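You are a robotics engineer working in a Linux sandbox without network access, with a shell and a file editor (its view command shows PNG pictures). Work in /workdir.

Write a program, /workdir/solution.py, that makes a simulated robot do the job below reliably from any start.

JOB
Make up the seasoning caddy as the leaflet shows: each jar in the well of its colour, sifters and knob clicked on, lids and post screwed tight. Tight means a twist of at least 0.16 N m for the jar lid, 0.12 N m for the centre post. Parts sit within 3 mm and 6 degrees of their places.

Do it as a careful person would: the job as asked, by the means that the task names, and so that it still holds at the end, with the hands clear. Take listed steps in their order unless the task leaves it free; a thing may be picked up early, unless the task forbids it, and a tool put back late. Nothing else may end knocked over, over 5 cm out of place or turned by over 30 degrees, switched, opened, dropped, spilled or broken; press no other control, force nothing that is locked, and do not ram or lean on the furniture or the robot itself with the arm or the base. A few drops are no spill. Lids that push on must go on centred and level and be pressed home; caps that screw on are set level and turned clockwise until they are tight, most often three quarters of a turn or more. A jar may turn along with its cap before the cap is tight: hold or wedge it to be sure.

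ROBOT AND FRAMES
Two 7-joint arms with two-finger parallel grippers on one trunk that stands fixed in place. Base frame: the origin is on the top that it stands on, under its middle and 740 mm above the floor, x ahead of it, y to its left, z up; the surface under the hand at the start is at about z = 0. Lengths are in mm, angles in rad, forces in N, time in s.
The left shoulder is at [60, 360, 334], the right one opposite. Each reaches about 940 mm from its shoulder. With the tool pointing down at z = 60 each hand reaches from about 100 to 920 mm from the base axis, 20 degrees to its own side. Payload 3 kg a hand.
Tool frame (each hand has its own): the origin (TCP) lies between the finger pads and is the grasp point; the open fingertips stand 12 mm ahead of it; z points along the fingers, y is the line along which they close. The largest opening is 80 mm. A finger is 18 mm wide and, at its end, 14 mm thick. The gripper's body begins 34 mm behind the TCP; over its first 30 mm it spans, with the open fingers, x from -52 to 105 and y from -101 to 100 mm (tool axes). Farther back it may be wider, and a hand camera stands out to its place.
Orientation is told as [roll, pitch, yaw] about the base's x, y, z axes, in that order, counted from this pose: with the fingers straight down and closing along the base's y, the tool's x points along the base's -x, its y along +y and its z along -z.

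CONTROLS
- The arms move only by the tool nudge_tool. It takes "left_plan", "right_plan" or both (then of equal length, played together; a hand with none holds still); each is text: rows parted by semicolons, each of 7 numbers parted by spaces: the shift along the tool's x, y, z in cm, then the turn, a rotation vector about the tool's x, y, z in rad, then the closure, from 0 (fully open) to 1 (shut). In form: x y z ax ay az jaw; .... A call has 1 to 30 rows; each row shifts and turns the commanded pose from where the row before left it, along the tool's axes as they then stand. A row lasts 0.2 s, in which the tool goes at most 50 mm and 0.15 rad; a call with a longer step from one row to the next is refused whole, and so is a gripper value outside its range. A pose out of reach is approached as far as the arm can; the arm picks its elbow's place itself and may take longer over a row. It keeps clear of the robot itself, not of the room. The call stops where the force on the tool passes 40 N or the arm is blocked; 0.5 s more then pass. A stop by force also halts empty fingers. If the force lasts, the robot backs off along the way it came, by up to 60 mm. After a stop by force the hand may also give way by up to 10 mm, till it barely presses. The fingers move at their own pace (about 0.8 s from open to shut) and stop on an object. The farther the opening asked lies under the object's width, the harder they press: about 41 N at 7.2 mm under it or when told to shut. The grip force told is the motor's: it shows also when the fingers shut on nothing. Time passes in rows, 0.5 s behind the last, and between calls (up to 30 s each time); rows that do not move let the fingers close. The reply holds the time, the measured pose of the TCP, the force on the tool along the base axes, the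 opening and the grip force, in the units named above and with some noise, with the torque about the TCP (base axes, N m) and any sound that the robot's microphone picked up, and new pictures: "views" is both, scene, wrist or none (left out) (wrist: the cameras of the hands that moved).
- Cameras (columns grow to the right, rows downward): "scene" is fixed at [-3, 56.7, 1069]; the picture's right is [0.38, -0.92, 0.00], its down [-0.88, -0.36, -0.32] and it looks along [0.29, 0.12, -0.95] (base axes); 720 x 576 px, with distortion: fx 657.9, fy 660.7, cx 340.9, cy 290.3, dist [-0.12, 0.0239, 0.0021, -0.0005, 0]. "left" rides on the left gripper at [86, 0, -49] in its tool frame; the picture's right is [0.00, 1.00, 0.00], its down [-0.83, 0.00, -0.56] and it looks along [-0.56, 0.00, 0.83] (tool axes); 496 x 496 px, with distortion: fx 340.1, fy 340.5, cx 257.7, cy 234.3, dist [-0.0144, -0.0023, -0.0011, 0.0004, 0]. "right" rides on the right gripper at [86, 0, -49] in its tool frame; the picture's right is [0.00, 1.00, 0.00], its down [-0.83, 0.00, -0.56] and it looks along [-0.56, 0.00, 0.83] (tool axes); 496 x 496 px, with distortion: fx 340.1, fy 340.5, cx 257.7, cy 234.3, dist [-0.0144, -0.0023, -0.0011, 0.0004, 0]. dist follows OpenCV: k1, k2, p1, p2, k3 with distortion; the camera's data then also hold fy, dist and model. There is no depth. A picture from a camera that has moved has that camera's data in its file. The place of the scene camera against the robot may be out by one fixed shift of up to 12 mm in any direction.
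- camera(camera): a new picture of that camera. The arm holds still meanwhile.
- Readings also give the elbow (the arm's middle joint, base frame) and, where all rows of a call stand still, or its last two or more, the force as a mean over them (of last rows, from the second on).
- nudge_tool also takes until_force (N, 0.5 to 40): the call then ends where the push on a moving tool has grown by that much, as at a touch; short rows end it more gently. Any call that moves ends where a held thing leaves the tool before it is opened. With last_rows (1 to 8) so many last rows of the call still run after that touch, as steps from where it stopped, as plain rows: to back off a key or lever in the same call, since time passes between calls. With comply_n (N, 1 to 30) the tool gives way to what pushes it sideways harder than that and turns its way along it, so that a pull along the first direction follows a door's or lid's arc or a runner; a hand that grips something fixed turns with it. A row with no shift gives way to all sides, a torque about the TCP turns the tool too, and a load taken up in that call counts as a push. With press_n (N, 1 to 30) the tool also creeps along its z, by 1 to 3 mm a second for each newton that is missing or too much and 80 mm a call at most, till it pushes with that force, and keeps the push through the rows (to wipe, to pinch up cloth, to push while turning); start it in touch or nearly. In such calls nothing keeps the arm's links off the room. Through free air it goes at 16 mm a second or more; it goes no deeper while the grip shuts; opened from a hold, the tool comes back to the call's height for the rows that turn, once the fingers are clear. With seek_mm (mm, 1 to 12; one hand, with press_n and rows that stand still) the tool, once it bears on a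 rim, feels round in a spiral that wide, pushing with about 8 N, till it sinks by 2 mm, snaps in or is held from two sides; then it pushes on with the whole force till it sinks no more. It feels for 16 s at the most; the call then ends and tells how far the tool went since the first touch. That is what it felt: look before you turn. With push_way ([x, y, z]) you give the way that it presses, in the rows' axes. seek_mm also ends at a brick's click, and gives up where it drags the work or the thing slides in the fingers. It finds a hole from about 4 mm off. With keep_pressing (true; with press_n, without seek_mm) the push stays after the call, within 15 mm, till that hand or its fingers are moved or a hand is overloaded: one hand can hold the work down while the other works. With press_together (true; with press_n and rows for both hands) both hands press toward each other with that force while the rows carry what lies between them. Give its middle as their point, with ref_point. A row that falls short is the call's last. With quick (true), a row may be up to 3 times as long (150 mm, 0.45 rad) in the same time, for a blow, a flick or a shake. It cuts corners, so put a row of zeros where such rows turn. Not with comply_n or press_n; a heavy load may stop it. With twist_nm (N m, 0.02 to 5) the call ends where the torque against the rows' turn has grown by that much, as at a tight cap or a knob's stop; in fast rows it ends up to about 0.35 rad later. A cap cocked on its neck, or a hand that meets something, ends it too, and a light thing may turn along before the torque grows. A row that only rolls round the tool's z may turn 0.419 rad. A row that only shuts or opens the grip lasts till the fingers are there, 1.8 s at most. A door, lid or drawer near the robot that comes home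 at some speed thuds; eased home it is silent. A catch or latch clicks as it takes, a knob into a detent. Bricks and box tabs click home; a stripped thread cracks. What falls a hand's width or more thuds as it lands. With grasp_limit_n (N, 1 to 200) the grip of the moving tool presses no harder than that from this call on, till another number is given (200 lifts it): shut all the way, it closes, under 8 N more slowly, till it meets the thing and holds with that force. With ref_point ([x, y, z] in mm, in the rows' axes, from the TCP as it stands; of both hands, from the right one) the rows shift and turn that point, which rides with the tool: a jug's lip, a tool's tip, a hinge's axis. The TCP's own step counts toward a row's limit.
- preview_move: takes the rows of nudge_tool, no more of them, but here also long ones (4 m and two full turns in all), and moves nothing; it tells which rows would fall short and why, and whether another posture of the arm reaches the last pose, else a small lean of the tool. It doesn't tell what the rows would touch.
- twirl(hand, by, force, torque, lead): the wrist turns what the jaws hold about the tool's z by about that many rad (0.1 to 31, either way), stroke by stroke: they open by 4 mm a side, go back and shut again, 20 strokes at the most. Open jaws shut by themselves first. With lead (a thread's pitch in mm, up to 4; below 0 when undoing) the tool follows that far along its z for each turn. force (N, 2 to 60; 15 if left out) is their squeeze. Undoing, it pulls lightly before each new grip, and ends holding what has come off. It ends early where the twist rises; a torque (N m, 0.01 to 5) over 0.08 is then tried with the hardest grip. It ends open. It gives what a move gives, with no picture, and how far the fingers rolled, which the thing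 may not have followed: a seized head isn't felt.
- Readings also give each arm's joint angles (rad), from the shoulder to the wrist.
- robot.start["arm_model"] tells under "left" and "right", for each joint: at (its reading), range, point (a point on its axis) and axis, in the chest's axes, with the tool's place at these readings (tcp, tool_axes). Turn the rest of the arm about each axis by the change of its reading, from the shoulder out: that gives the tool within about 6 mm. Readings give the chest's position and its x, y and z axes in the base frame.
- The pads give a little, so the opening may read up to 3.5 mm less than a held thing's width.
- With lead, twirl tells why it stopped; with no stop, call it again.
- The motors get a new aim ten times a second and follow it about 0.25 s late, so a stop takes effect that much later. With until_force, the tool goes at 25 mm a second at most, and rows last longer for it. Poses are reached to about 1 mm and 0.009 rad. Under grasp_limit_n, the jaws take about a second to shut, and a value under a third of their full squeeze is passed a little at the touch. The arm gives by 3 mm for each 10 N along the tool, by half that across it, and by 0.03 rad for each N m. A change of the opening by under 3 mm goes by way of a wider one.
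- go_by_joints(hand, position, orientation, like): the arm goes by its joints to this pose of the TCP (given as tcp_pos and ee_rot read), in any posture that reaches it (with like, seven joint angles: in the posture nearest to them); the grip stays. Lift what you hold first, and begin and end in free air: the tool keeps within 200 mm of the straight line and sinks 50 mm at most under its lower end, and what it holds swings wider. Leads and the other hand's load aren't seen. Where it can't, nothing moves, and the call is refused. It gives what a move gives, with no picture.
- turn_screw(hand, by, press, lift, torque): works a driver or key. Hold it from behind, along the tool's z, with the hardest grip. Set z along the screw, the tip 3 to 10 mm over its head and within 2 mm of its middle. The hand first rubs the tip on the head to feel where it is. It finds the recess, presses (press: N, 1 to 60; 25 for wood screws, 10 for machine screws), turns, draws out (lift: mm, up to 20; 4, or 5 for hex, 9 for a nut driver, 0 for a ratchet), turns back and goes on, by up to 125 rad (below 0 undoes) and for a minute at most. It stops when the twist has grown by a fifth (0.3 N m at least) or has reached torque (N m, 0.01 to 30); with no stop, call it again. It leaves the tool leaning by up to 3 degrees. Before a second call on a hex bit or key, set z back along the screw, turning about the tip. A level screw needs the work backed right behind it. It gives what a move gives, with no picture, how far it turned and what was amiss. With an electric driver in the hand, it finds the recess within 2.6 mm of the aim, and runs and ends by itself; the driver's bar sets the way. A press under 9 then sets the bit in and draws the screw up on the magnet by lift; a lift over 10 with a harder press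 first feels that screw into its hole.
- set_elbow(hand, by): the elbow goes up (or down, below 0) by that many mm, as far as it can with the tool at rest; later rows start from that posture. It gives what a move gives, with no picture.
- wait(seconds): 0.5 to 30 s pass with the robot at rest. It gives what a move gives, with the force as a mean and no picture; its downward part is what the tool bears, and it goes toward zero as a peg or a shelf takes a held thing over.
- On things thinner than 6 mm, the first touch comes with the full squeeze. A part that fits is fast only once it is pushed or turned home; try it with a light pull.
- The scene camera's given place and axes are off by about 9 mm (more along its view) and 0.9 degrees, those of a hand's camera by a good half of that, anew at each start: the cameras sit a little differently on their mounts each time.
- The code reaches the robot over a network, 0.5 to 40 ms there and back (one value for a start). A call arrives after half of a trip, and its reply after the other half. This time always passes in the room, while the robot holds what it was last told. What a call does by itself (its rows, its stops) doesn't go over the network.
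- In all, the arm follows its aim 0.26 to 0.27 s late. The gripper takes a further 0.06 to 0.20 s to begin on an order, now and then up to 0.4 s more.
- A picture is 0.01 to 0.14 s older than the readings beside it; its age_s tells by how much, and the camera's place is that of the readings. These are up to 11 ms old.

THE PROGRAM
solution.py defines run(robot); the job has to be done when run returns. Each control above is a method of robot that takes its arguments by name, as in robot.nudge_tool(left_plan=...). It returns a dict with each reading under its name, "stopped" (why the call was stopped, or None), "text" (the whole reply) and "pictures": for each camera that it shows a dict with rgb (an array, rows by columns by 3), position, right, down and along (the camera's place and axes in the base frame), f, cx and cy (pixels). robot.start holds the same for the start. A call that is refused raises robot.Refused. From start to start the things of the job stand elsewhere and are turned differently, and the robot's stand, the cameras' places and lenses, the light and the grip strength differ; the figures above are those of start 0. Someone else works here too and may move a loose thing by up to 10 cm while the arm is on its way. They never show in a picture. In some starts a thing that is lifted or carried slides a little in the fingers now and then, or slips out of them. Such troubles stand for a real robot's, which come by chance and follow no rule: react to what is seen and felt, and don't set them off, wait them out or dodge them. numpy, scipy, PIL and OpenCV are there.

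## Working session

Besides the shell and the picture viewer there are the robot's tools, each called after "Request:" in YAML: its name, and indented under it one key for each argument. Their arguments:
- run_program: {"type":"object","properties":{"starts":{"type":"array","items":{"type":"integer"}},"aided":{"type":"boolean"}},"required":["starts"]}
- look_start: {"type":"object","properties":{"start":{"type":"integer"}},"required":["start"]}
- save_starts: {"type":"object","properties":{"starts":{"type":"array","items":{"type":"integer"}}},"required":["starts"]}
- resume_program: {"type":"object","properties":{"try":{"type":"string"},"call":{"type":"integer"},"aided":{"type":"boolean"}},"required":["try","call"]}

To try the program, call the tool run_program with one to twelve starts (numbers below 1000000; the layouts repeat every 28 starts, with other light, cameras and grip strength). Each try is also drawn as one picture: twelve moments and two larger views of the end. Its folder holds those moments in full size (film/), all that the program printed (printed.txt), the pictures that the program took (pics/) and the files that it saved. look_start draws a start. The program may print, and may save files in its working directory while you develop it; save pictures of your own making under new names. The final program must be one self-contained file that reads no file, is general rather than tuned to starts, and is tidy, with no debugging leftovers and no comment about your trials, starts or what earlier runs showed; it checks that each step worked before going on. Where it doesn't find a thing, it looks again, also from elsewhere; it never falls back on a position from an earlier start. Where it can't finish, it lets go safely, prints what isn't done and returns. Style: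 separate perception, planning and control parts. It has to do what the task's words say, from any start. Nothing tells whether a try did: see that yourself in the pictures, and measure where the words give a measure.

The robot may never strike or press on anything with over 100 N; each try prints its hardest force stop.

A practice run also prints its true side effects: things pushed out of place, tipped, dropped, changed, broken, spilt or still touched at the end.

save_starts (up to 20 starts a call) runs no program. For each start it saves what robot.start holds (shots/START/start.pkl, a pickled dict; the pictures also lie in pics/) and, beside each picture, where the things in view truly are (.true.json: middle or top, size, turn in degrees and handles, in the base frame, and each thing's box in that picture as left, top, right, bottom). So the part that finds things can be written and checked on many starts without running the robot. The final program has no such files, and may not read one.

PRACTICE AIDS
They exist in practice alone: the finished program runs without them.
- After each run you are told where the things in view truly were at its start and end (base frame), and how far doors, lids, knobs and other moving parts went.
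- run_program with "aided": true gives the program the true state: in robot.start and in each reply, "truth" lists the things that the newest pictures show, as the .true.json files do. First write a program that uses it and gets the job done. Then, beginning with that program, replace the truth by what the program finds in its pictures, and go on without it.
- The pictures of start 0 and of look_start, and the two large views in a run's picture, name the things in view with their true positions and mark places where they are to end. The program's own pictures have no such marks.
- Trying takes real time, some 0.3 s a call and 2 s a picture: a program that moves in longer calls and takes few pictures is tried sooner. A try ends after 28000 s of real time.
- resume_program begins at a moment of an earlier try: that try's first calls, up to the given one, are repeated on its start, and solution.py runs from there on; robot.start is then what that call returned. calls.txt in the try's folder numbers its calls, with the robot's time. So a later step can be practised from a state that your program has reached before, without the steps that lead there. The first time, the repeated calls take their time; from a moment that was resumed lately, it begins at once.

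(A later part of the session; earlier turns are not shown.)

View /workdir/m215.png

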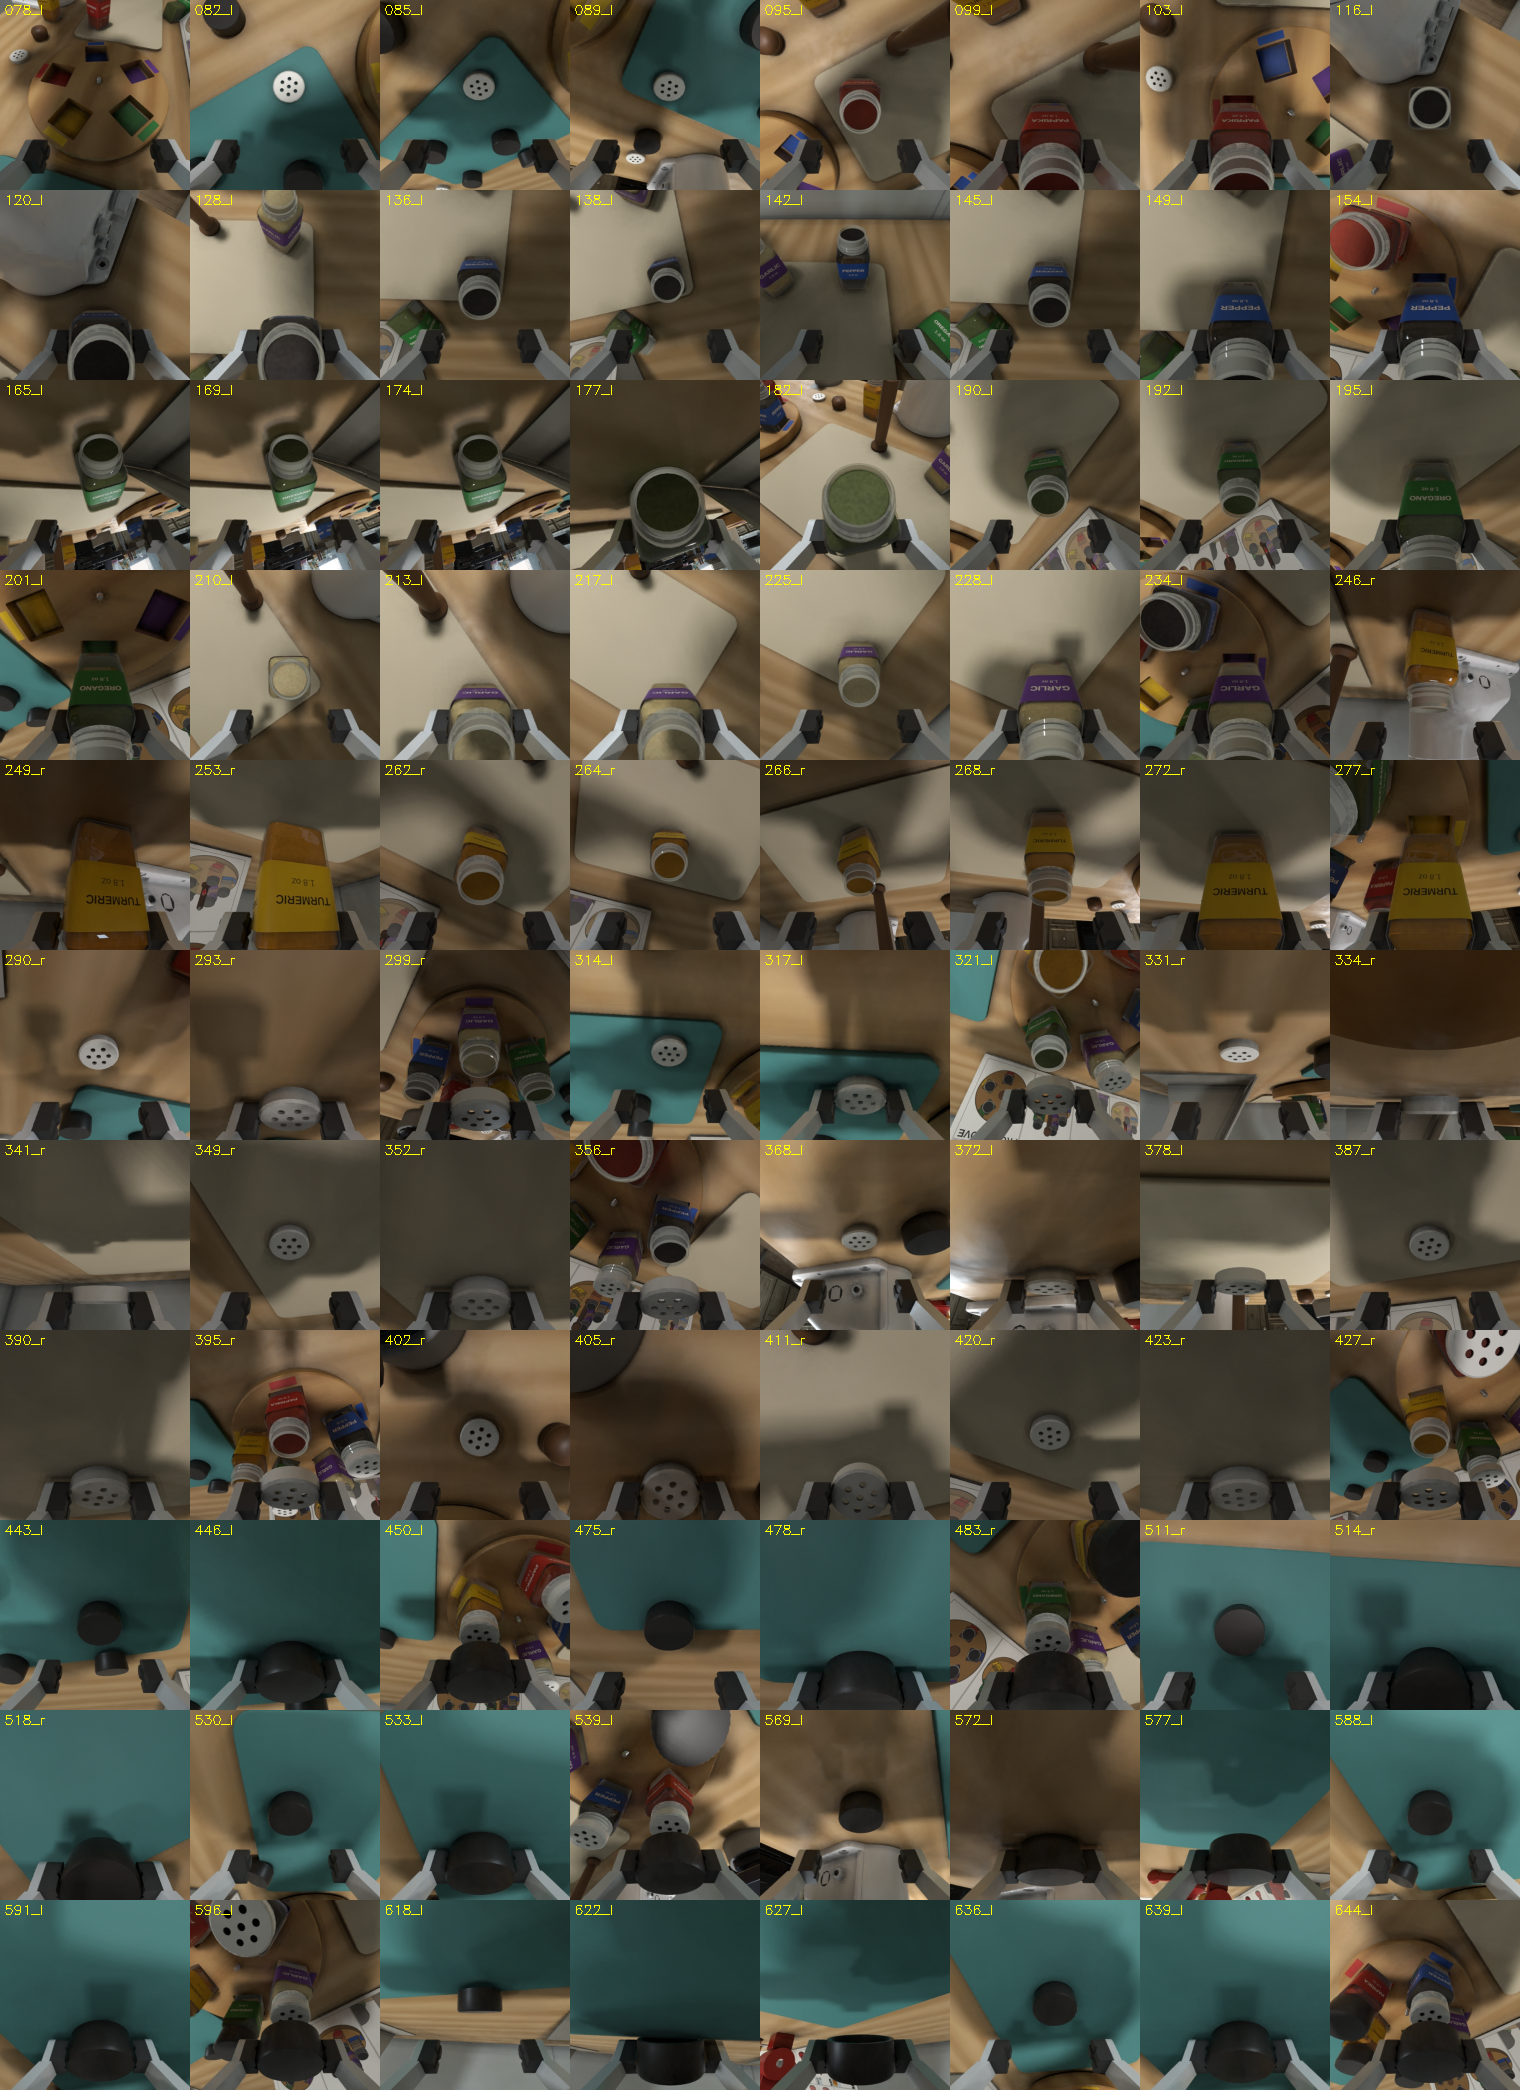

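View /workdir/runs/049_start215/film.png

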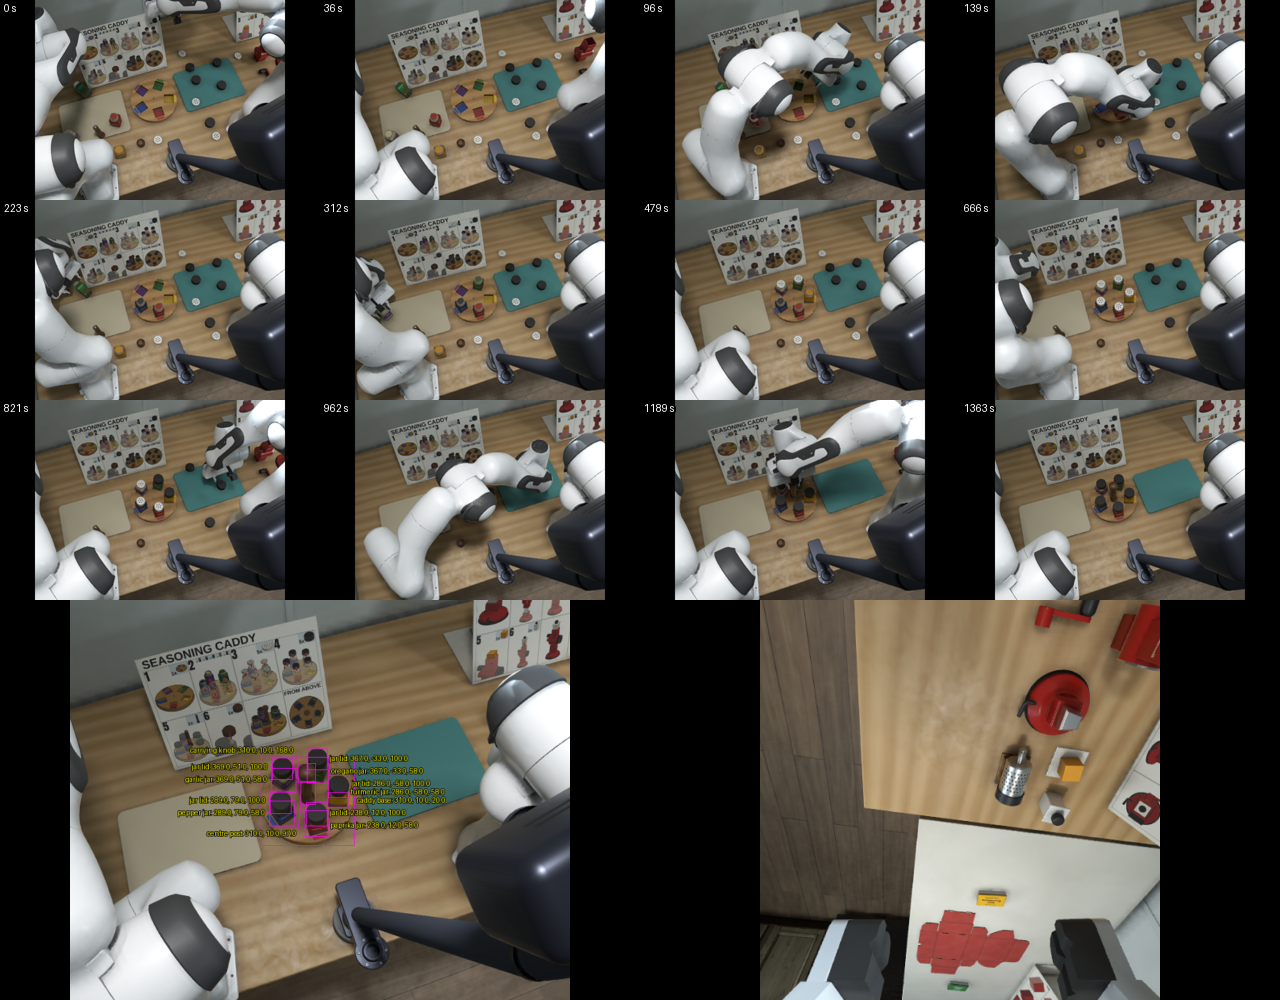

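```bash
cd /workdir && python - <<'EOF'
import glob,os
for run,a in (('049_start215',250),):
    L=[l.split() for l in open(f'runs/{run}/calls.txt')]
    ps=sorted([os.path.basename(p) for p in glob.glob(f'runs/{run}/pics/*.png')],key=lambda p:int(p.split('_')[0]))
    ps=[p for p in ps if not p.startswith('000')]
    k=0;t=0;out=''
    for l in L:
        d=float(l[1])-t;t=float(l[1])
        if l[3]=='camera':
            if int(l[0])>a: print(out,'=> [%s] call %s t=%.0f'%(ps[k][:5],l[0],t))
            out='';k+=1
        else: out+='%s%.1f '%(l[3][0],d)
EOF
sed -n 150,357p src/s3_arm.py
```

```text
g1.2 n4.5 n0.9 n1.6 n2.0 g2.4 g1.1 g1.0 g2.4 g1.5 g1.8  => [290_r] call 251 t=416
n3.7 n1.7  => [293_r] call 254 t=422
n2.2 g3.3 g2.2 g1.1  => [299_r] call 259 t=430
g1.0 g0.7 n4.0 n0.9 n1.6 n1.8 g0.9 g2.8 g2.1 g2.8 g2.4 g2.2 g1.0  => [314_l] call 273 t=455
n3.6 n1.5  => [317_l] call 276 t=460
n1.3 g1.5 g0.9  => [321_l] call 280 t=464
g1.0 n3.7 n1.2 n1.5 g6.0 g1.7 g4.4 g2.0  => [331_r] call 289 t=485
n3.8 n1.5  => [334_r] call 292 t=491
n1.6 n1.3 g3.4 g2.1 g1.8 g1.7  => [341_r] call 299 t=503
g0.9 n2.8 n1.0 n1.5 g2.0 g1.4  => [349_r] call 306 t=512
n3.8 n1.1  => [352_r] call 309 t=517
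n1.4 g1.8 g1.4  => [356_r] call 313 t=522
g1.1 n3.8 n1.0 n1.6 g10.1 g2.2 g2.9 g3.7 g2.0 g1.3  => [368_l] call 324 t=552
n3.8 g0.8 n1.7  => [372_l] call 328 t=558
n1.4 g3.7 g2.9 g2.2  => [378_l] call 333 t=568
g1.1 n2.5 n1.2 n1.6 g5.4 g2.8 g3.1 g2.3  => [387_r] call 342 t=588
n4.4 n1.7  => [390_r] call 345 t=594
n1.4 g1.8 g1.8  => [395_r] call 349 t=600
g1.1 n3.7 n1.1 n1.6 g3.0 g1.4  => [402_r] call 356 t=612
n3.6 n1.7  => [405_r] call 359 t=617
n1.3 g3.2 g1.8 g1.9 g1.0  => [411_r] call 365 t=626
g0.9 g0.9 n2.8 n0.9 n1.6 g1.4 g1.2  => [420_r] call 373 t=636
n3.8 n1.0  => [423_r] call 376 t=641
n1.4 g2.0 g1.9  => [427_r] call 380 t=646
g1.1 g0.8 n3.6 n1.0 n1.5 n1.9 g1.5 g2.1 g2.0 g2.1 g2.3 g1.7 g2.5 g1.9  => [443_l] call 395 t=672
n3.7 n1.7  => [446_l] call 398 t=678
n1.4 g1.8 g1.0  => [450_l] call 402 t=682
g1.0 n3.7 n6.4 n5.2 n1.4 n2.2 g0.8 n1.5 n4.0 n6.6 n6.6 n1.6 n2.2 g0.8 n1.7 n4.6 n1.0 n1.6 n1.8 g3.1 g2.4 g1.3  => [475_r] call 425 t=743
n3.9 n1.5  => [478_r] call 428 t=749
n1.4 g2.7 g2.3 g1.7  => [483_r] call 433 t=757
g0.9 n3.8 n4.8 n1.2 n2.1 g0.8 n1.7 n6.4 n1.0 n2.2 g0.8 n1.7 n4.4 n6.6 n6.6 n1.0 n2.2 g0.8 n1.7 n4.0 n1.0 n1.7 g3.0 g2.2 g1.6  => [511_r] call 459 t=821
n3.7 n1.7  => [514_r] call 462 t=826
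n1.4 g1.7 g1.3  => [518_r] call 466 t=831
g1.0 n2.6 n0.9 n1.6 g1.8 g1.7 g1.7 g2.8 g3.2 g2.5 g1.4  => [530_l] call 478 t=852
n3.8 n1.7  => [533_l] call 481 t=858
n1.4 g2.6 g2.9 g2.2  => [539_l] call 486 t=867
g1.0 n3.5 n1.8 n1.2 n2.2 g0.9 n1.7 n6.5 n1.0 n2.2 g0.9 n1.5 n6.3 n1.5 n2.1 g0.9 g0.8 n1.7 n1.6 n6.6 n6.6 n6.6 n7.0 n3.6 n0.9 n1.6 g3.1 g2.6  => [569_l] call 515 t=945
n3.5 n1.5  => [572_l] call 518 t=950
n1.4 g2.6 g2.5 g1.2  => [577_l] call 523 t=957
g0.9 g0.8 n2.8 n1.0 n1.6 g2.6 g2.9 g2.9 g1.0  => [588_l] call 533 t=974
n3.6 n1.7  => [591_l] call 536 t=979
n1.4 g4.0 g3.2 g1.0  => [596_l] call 541 t=989
g1.0 n3.5 n6.4 n2.4 n1.7 n2.1 g0.8 n1.7 n6.4 n1.0 n2.2 g0.8 n1.7 n6.6 n6.6 n7.1 n1.0 n1.5 g22.3 g1.9  => [618_l] call 562 t=1068
n3.7 n1.5  => [622_l] call 565 t=1073
n1.6 n1.4 g1.6 g1.2  => [627_l] call 570 t=1079
g1.0 n2.5 n1.0 n1.6 g4.1 g2.6 g2.6 g1.0  => [636_l] call 579 t=1095
n3.9 n1.7  => [639_l] call 582 t=1101
n1.4 g1.6 g4.0 g2.4  => [644_l] call 587 t=1110
g1.2 n3.5 n6.4 n2.2 n1.0 n2.2 g0.9 n1.7 n6.2 n1.2 n2.1 g0.9 n1.7 n6.6 n6.7 n6.6 n1.8 n1.0 n1.6 n2.4 g2.2 g2.1 g2.2 g2.1 g1.0  => [671_r] call 613 t=1178
n3.6 n0.9  => [674_r] call 616 t=1182
n1.4 g2.2 g1.8 g1.1  => [680_r] call 621 t=1189
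g1.0 g0.8 n3.9 n4.0 n1.1 n5.5 g0.9 n0.9 n6.4 n1.5 n5.5 g0.9 n1.1 n6.4 n1.9 n5.6 g0.8 n1.2 n6.6 n1.7 n5.5 g0.9 n1.1 n6.3 n1.5 n5.6 g0.8 n1.1 n6.5 n1.4 n5.6 g0.8 n1.1 n4.3 n6.6 n6.6 n1.4 n5.6 g0.8 n1.2 n8.8 n0.9 n1.6 n2.8 g1.4 g1.3  => [729_r] call 668 t=1328
n3.7 n1.1  => [732_r] call 671 t=1333
n1.4 g1.9 g2.9 g2.9  => [737_r] call 676 t=1342
g1.1 g0.9 n4.1 n1.4 n1.6 g1.4  => [744_r] call 683 t=1353
g2.0  => [746_r] call 685 t=1355
g2.3  => [748_r] call 687 t=1357


FEET, MAST = stand_points()
STAND = np.r_[FEET, MAST]
STAND_TREE = cKDTree(STAND)
KEEP_OUT = cKDTree(FEET - np.sign(FEET) * [0, 9, 0])    # the feet of the arms as the robot's own control sees them
BERTH = 36.0                                            # how far it keeps a hand off; low fingers may come nearer
LAMP_DEPTH, LAMP_FOOT = 210.0, 770.0                    # lamps stand out from the back wall, above some height
TALLEST_THING = 260.0                                   # what may stand to the right of the table that was seen


def under_stand(point):
    return length(STAND[STAND[:, 2] < 141, :2] - point[:2]).min() < 12


class Room:
    """Everything that one arm must keep off: table, walls, things, the robot itself.

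    `walls` holds the x of the back wall, the y of the left one, and the y where the known table ends on the right.
    """

    FAR = 45.0

    def __init__(self, hand, points, walls, other_joints, barred=(), link_berth=20.0, floor=BOARD):
        self.arm, self.barred, self.link_berth, self.floor = ARMS[hand], barred, link_berth, floor
        self.things = cKDTree(np.concatenate([points, [[0, 0, -1e4]]]), balanced_tree=False)
        self.walls = walls
        self.other = None
        if other_joints is not None:
            links, tool = ARMS[other_hand(hand)].balls(other_joints)
            self.other = np.concatenate([links, carry_balls(tool, hand_balls(80)[::3] + [0, 0, 0, 8])])
            self.other[:, 3] += 45

    def _gaps(self, tree, balls, berth=0.0):
        apart, _ = tree.query(balls[..., :3], distance_upper_bound=self.FAR + berth + balls[..., 3].max(initial=0))
        return apart - balls[..., 3] - berth

    def gap(self, balls):
        """Free distance around each set of balls, the table top left aside."""
        back, left, right = self.walls
        x, y, z, radius = np.moveaxis(balls, -1, 0)
        lamps = np.maximum(back - LAMP_DEPTH - x, LAMP_FOOT - z)
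        unseen = np.max([y - right, z - TALLEST_THING, 200 - x], 0)
        walls = np.min([back - x, lamps, left - y, unseen], 0) - radius - 10
        gaps = np.minimum(self._gaps(self.things, balls), self._gaps(STAND_TREE, balls, 2))
        return np.minimum(np.minimum(gaps, walls).min(-1), self.FAR)

    def hand_gap(self, tools, opening):
        balls, body = carry_balls(tools, hand_balls(opening)), slice(len(HAND_BALLS))
        above_table = (balls[..., 2] - balls[..., 3])[..., body].min(-1) - self.floor
        kept_off = self._gaps(KEEP_OUT, balls, BERTH)
        kept_off = np.where(tools[..., 2, 3] < 26, kept_off[..., body].min(-1), kept_off.min(-1))
        return np.min([self.gap(balls), above_table, kept_off], 0)

    def arm_gap(self, joints):
        """Free distance around the links, and between the arm, its hand and the rest of the robot."""
        links, tool = self.arm.balls(joints)
        hand = carry_balls(tool, np.r_[HAND_BALLS[::2], HAND_BALLS[-3:-2], [(0, 40, 0, 12), (0, -40, 0, 12)]])
        column = links[..., LINK_OF_BALL <= 1, :]
        moving, outer = links[..., LINK_OF_BALL >= 2, :], links[..., LINK_OF_BALL >= 4, :]
        gaps = [self.gap(moving) - self.link_berth, (moving[..., 2] - moving[..., 3]).min(-1) - 20,
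                ball_gap(outer, column) - 30, ball_gap(hand, column) - BERTH + 6,
                ball_gap(hand, links[..., (LINK_OF_BALL >= 2) & (LINK_OF_BALL <= 4), :]) + 12]
        if self.other is not None:
            gaps.append(ball_gap(np.concatenate([moving, hand], -2), self.other))
        return np.min(gaps, 0)

    def free_path(self, joints, tools, opening):
        """The postures along a row of tool poses, as far as the arm can follow it without touching anything."""
        path = self.arm.follow(joints, tools)
        if not len(path):
            return path
        gaps = np.array([self.arm_gap(np.r_[[joints], path]) + 3,
                         self.hand_gap(np.r_[[self.arm.tool(joints)], tools[:len(path)]], opening)])
        free = (gaps[:, 1:] > np.minimum(gaps[:, :1] - 1, 0)).all(0)
        return path[:np.argmin(np.r_[free, False])]

    def best_postures(self, tools, near=None, tries=3):
        """For each tool pose the least awkward posture with free links: its cost (inf if none), its angles."""
        costs, chosen = np.full(len(tools), np.inf), np.zeros((len(tools), 7))
        index, joints = self.arm.postures(tools)
        cost = awkwardness(joints)
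        if near is not None:
            cost = cost + 0.5 * abs(joints - near).max(1)
        for posture in self.barred:
            cost = cost + 15 * (abs(joints - posture).max(1) < 0.3)
        for _ in range(tries):
            if not len(index):
                break
            order = np.lexsort((cost, index))
            first = order[np.r_[True, np.diff(index[order]) > 0]]
            gap = self.arm_gap(joints[first])
            free = first[gap > 0]
            costs[index[free]] = cost[free] + np.maximum(0, 20 - gap[gap > 0]) / 20
            chosen[index] = np.where(np.isinf(costs[index])[:, None], 0, chosen[index])
            chosen[index[first]] = joints[first]
            keep = np.isinf(costs[index]) & (abs(joints - chosen[index]).max(1) > 0.35)
            index, joints, cost = index[keep], joints[keep], cost[keep]
        return costs, chosen

    def sight(self, eyes, target, skip):
        """Whether nothing stands between each eye and the target; `skip` mm round the target don't count."""
        reach = length(eyes - target)[:, None]
        along = skip + (reach - skip) * np.linspace(0, 1, 24)
        points = target + unit(eyes - target)[:, None] * along[..., None]
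        balls = np.concatenate([points, np.zeros(along.shape + (1,))], -1)
        columns = np.min([length(points[..., :2] - s[:2]).min(1) for s in SHOULDER.values()], 0)
        return (self._gaps(self.things, balls).min(1) > 10) & (self._gaps(STAND_TREE, balls).min(1) > 10) & (
            columns > 75)


class Route:
    """Finds a way through joint space that rises just clear of loose things and keeps off all that is known."""

    def __init__(self, room, start, goal, opening, load, cruise, shunned, rng):
        self.room, self.opening, self.load, self.cruise, self.rng = room, opening, load, cruise, rng
        self.ends = np.array([start, goal])
        self.shunned = [joints for joints in shunned if abs(self.ends - joints).max(1).min() > 0.25]
        self.end_tools = room.arm.tool(self.ends)
        self.end_gaps, self.end_heights = self._measure(self.ends)[:2]

    def _measure(self, joints):
        tools = self.room.arm.tool(joints)
        hand = hand_balls(self.opening)
        balls = carry_balls(tools, hand if self.load is None else np.concatenate([hand, self.load]))
        gaps = np.minimum(self.room.gap(balls), self.room.arm_gap(joints) + 12)
        gaps = np.minimum(gaps, self.room.hand_gap(tools, self.opening) + 4)
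        return gaps, (balls[..., 2] - balls[..., 3]).min(-1), tools

    def _free(self, joints, margin, slope):
        """Whether each posture is free.  Near the two ends less room will do, as they have less."""
        gaps, heights, tools = self._measure(joints)
        for posture in self.shunned:
            gaps[abs(joints - posture).max(1) < 0.25] = -np.inf
        changes = tools[:, None, :3] - self.end_tools[:, :3]
        offsets, swings = changes[..., 3], 45 * length(length(changes[..., :3]))
        gap_needed = (np.minimum(self.end_gaps, 8) - 2.5 + 0.01 * margin * length(offsets)).min(1)
        away = np.maximum(length(offsets[..., :2]), swings)
        height_needed = (self.end_heights - 8 + slope * np.maximum(0, away - 15)).min(1)
        return (gaps > np.minimum(gap_needed, margin)) & (heights > np.minimum(height_needed, self.cruise))

    def _leg_free(self, first, second, margin, slope):
        steps = int(abs(second - first) @ [24, 24, 14, 18, 10, 10, 5]) + 3
        return self._free(np.linspace(first, second, steps)[1:-1], margin, slope).all()

    def _levelled(self, joints, heights):
        """These postures with the hand raised or lowered to some heights, as far as it will go."""
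        _, now, tools = self._measure(joints)
        return [posture for start, tool, rise in zip(joints, tools, heights - now)
                for posture in self.room.arm.follow(start, straight(tool, rise * UP))[-1:]]

    def _above(self, end, most):
        """Postures straight above one end of the way."""
        rise = np.arange(1, 9) * 35.0
        joints = self.room.arm.follow(self.ends[end], shift(rise[:, None] * UP) @ self.end_tools[end])
        joints = joints[:np.argmin(np.r_[joint_margin(joints, USUAL_RANGE).min(1) > -0.7, False])]
        enough = np.searchsorted(rise, self.cruise + 10 - self.end_heights[end])
        return [joints[i] for i in sorted({min(i, len(joints) - 1) for i in (enough, enough + 2, 7)[:most]}) if i >= 0]

    def _escape(self, end, margin, slope):
        """A chain of postures that leads from one end of the way into open room."""
        chain = [self.ends[end]]
        for _ in range(4):
            joints = chain[-1] + self.rng.normal(0, 0.25, (60, 7))
            joints = joints[(joint_margin(joints).min(1) > 0.05) & self._free(joints, margin, slope)]
            gaps, heights, _ = self._measure(joints)
            merit = np.minimum(gaps, 40) / 10 + np.minimum(heights, 300) / 50 - awkwardness(joints)
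            chain += islice((step for step in joints[np.argsort(-merit)[:8]]
                             if self._leg_free(chain[-1], step, margin, slope)), 1)
        return chain[1:]

    def _random(self, count):
        mix = self.rng.uniform(0, 1, (count, 1))
        joints = self.ends[0] * mix + self.ends[1] * (1 - mix)
        joints += self.rng.normal([0, -0.4, 0, -0.35, 0, 0.3, 0], [0.4, 0.3, 0.25, 0.3, 0.3, 0.3, 0.4], (count, 7))
        joints = np.clip(joints, USUAL_RANGE[:, 0] + 0.15, USUAL_RANGE[:, 1] - 0.15)
        return [*joints[::3], *self._levelled(joints, self.cruise + self.rng.uniform(20, 180, count))]

    def _search(self, nodes, margin, slope):
        """Shortest way from the first node to the second; legs are checked only when they are needed."""
        needless_rise = np.maximum(0, self._measure(nodes)[1] - max(self.cruise, *self.end_heights) - 30)
        cost = abs(nodes[:, None] - nodes).max(-1) + 0.4 + needless_rise / (400 if self.load is None else 100)
        queue, reached = [(0.0, 0.0, 0, 0)], {}
        while queue:
            _, so_far, node, before = heapq.heappop(queue)
            if node in reached or node and not self._leg_free(nodes[before], nodes[node], margin, slope):
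                continue
            reached[node] = reached.get(before, []) + [nodes[node]]
            if node == 1:
                return reached[node]
            for after in set(range(len(nodes))) - set(reached):
                total = so_far + cost[node, after]
                heapq.heappush(queue, (total + (after != 1) * cost[after, 1], total, after, node))
        return None

    def find(self):
        """The postures to go through, near enough to each other for the robot to go straight; or none."""
        between = self._levelled(np.linspace(*self.ends, 7)[1:-1], self.cruise + 40)
        for count, margin, slope in ((0, 20, 1.2), (16, 16, 0.8), (48, 10, 0.2)):
            above = [joints for end in (0, 1) for joints in self._above(end, 3 if count else 2)]
            escapes = [joints for end in (0, 1) if count for joints in self._escape(end, margin, slope)]
            extra = np.array(between + above + escapes + self._random(count)).reshape(-1, 7)
            nodes = np.concatenate([self.ends, extra[self._free(extra, margin, slope)]])
            way = self._search(nodes, margin, slope)
            if way:
                return [joints for first, second in zip(way, way[1:])
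                        for joints in np.linspace(first, second, int(abs(second - first)[:6].max() / 1.1) + 2)[1:]]
        return []
```

```bash
cd /workdir && cat mk.sh && ./mk.sh dev && diff solution.py final_049.py | head -120
```

```text
#!/bin/sh
cd /workdir; cat src/s*.py > solution.py; [ "$1" = dev ] && cat dev/tail.py >> solution.py; python -m py_compile solution.py && wc -l solution.py
2950 solution.py
2835,2950d2834
< 
< 
< # ---------------------------------------------------------------- development only
< import pickle, time, traceback, os, sys
< np.set_printoptions(precision=1, suppress=True, linewidth=200)
< CFG = {}
< exec(open('/workdir/dev/cfg.py').read(), CFG)
< _LOG, _REC, _CHECK, _TRUTH, _N = open('log.txt', 'w'), [], [], {}, [0]
< _NAME = {'paprika jar': 'red jar', 'turmeric jar': 'yellow jar', 'oregano jar': 'green jar', 'garlic jar': 'purple jar',
<          'pepper jar': 'blue jar', 'sifter': 'sifter', 'jar lid': 'lid', 'centre post': 'post', 'carrying knob': 'knob',
<          'caddy base': 'caddy'}
< _LAST = {'truth': [], 'job': None, 'time': 0}
< def log(*a):
<     print(*a, file=_LOG, flush=True)
< def vs_truth(name, pose):
<     mid = place(pose, UP[None] * SHAPES[name].height / 2)[0]
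<     c = [t for t in _LAST['truth'] if _NAME.get(t['name']) == name]
<     if not c:
<         return ''
<     t = min(c, key=lambda t: length(mid - t['centre']))
<     return f"err {mid - t['centre']} tilt {np.degrees(lean(pose)):.0f}:{t['tilt']}"
< _call0 = Rig._call
< def _call(self, control, **k):
<     t = time.process_time() - _LAST.get('cpu', 0)
<     try:
<         r = _call0(self, control, **k)
<     except Trouble as e:
<         _N[0] += 1
<         log(f'  #{_N[0]} {control} {e}'[:300], np.round(k.get('like', 0), 2).tolist())
<         _REC.append((control, k, None))
<         raise
<     _N[0] += 1
<     _LAST['cpu'] = time.process_time()
<     if 'truth' in r:
<         _LAST['truth'] = r['truth']
<     _REC.append((control, k, {**r, 'pictures': {h: {a: b for a, b in p.items() if a != 'rgb'} for h, p in (r.get('pictures') or {}).items()}}))
<     h = k.get('hand') or k.get('camera') or ('left' if 'left_plan' in k else 'right')
<     if control == 'camera':
<         log(f'  #{_N[0]} camera {h} cpu {t:.1f}')
<     else:
<         s = self.state
<         opt = {a: b for a, b in k.items() if a not in ('left_plan', 'right_plan', 'hand', 'position', 'orientation', 'like')}
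<         rows = k.get(h + '_plan', '').count(';') + 1 if control == 'nudge_tool' else ''
<         extra = [l.replace('the force on the tool ', 'force ').replace(' by as much as was asked', '')[:90] for l in r['text'].split('\n') if not l.startswith(('time', 'left_', 'right_', 'chest', 'pictures', 'truth', 'head pan', 'stops so far')) and 'joints allow' not in l and l.strip()]
<         log(f"  #{_N[0]} {s['time']} {control[:5]}{rows} {h[0]} {opt or ''} p={s[h + '_tcp_pos']} e={np.round(s[h + '_ee_rot'], 2).tolist()} F={s[h + '_contact_force']} T={s[h + '_torque']} op={s[h + '_opening']} cpu {t:.1f}", *extra)
<     return r
< Rig._call = _call
< def _wrap(cls, name, before=None, after=None):
<     f = getattr(cls, name) if cls else globals()[name]
<     def g(*a, **k):
<         if before:
<             m = before(*a, **k)
<             if m: log(m)
<         r = f(*a, **k)
<         if after:
<             m = after(r, *a, **k)
<             if m: log(m)
<         return r
<     setattr(cls, name, g) if cls else globals().__setitem__(name, g)
< _grades = []
< _wrap(None, 'grade', after=lambda r, *a, **k: _grades.append(round(float(r), 2)))
< def _state(job):
<     s = job.scene
<     return dict(call=_N[0], parts=[(p.name, p.pose, s.parts.index(p.base) if p.base else None) for p in s.parts], leaflets=np.float32(s.leaflets),
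<                 clutter=np.float32(s.clutter), walls=s.walls, near_walls=s.near_walls, cams={h: (c.mount, c.error, c.cast) for h, c in job.cameras.items()},
<                 parked=set(job.parked), rest=dict(job.planner.rest), jaw=dict(job.rig.jaw), joints={h: job.rig.joints(h) for h in HANDS})
< def restore(job, st, sums):
<     s = job.scene
<     s.parts = [Part(n, p) for n, p, _ in st['parts']]
<     for p, (_, _, b) in zip(s.parts, st['parts']):
<         p.base = None if b is None else s.parts[b]
<     s.leaflets, s.clutter, s.walls, s.near_walls = st['leaflets'], st['clutter'], st['walls'], st['near_walls']
<     s.table.sums = sums
<     s.floor = s.table.heights()
<     for h, c in job.cameras.items():
<         c.mount, c.error, c.cast = st['cams'][h]
<     job.parked, job.planner.rest, job.cruise = set(st['parked']), dict(st['rest']), CRUISE
< def _check(job, kind):
<     _CHECK.append(_state(job))
<     return f'ADVANCE {kind} at call {_N[0]}'
< _wrap(Job, 'advance', before=_check)
< exec(open('/workdir/dev/hooks.py').read())
< _run0 = run
< _init0 = Job.__init__
< def _init(self, robot):
<     _LAST['job'] = self
<     _init0(self, robot)
< Job.__init__ = _init
< def run(robot):
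<     _LAST['truth'] = robot.start.get('truth', [])
<     start0 = robot.start
<     if CFG.get('resume'):
<         folder, call = CFG['resume']
<         old = pickle.load(open(f'/workdir/runs/{folder}/rec.pkl', 'rb'))
<         st = [c for c in old['check'] if c['call'] == call][-1]
<         _N[0] = call
<         assert all(abs(np.array(robot.start[h + '_joint angles']) - st['joints'][h]).max() < 0.05 for h in HANDS if h + '_joint angles' in robot.start), 'cfg does not match'
<         if robot.start.get('truth') and 'caddy base' in [t['name'] for t in robot.start['truth']]:
<             assert length(np.array(next(t['centre'] for t in robot.start['truth'] if t['name'] == 'caddy base'))[:2] - st['parts'][0][1][:2, 3]) < 30, 'cfg does not match'
<         robot.start = {**robot.start, 'pictures': pickle.load(open('/workdir/shots/0/start.pkl', 'rb'))['pictures']}
<         def survey(job):
<             restore(job, st, old['sums'])
<             job.survey_views = []
<         Job.survey = survey
<     try:
<         CFG['main'](globals(), robot) if CFG.get('main') else _run0(robot)
<     except Exception:
<         traceback.print_exc(limit=-4, file=sys.stdout)
<         traceback.print_exc(file=_LOG)
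<     finally:
<         job = _LAST['job']
<         _CHECK.append(_state(job))
<         pickle.dump(dict(rec=_REC, check=_CHECK, sums=np.float32(job.scene.table.sums),
<                          start={**start0, 'pictures': {h: {a: b for a, b in p.items() if a != 'rgb'} for h, p in (start0.get('pictures') or {}).items()}}), open('rec.pkl', 'wb'))
<         _LOG.close()
<         print('t', job.rig.state['time'], 'calls', _N[0], 'cpu', round(time.process_time()))
```

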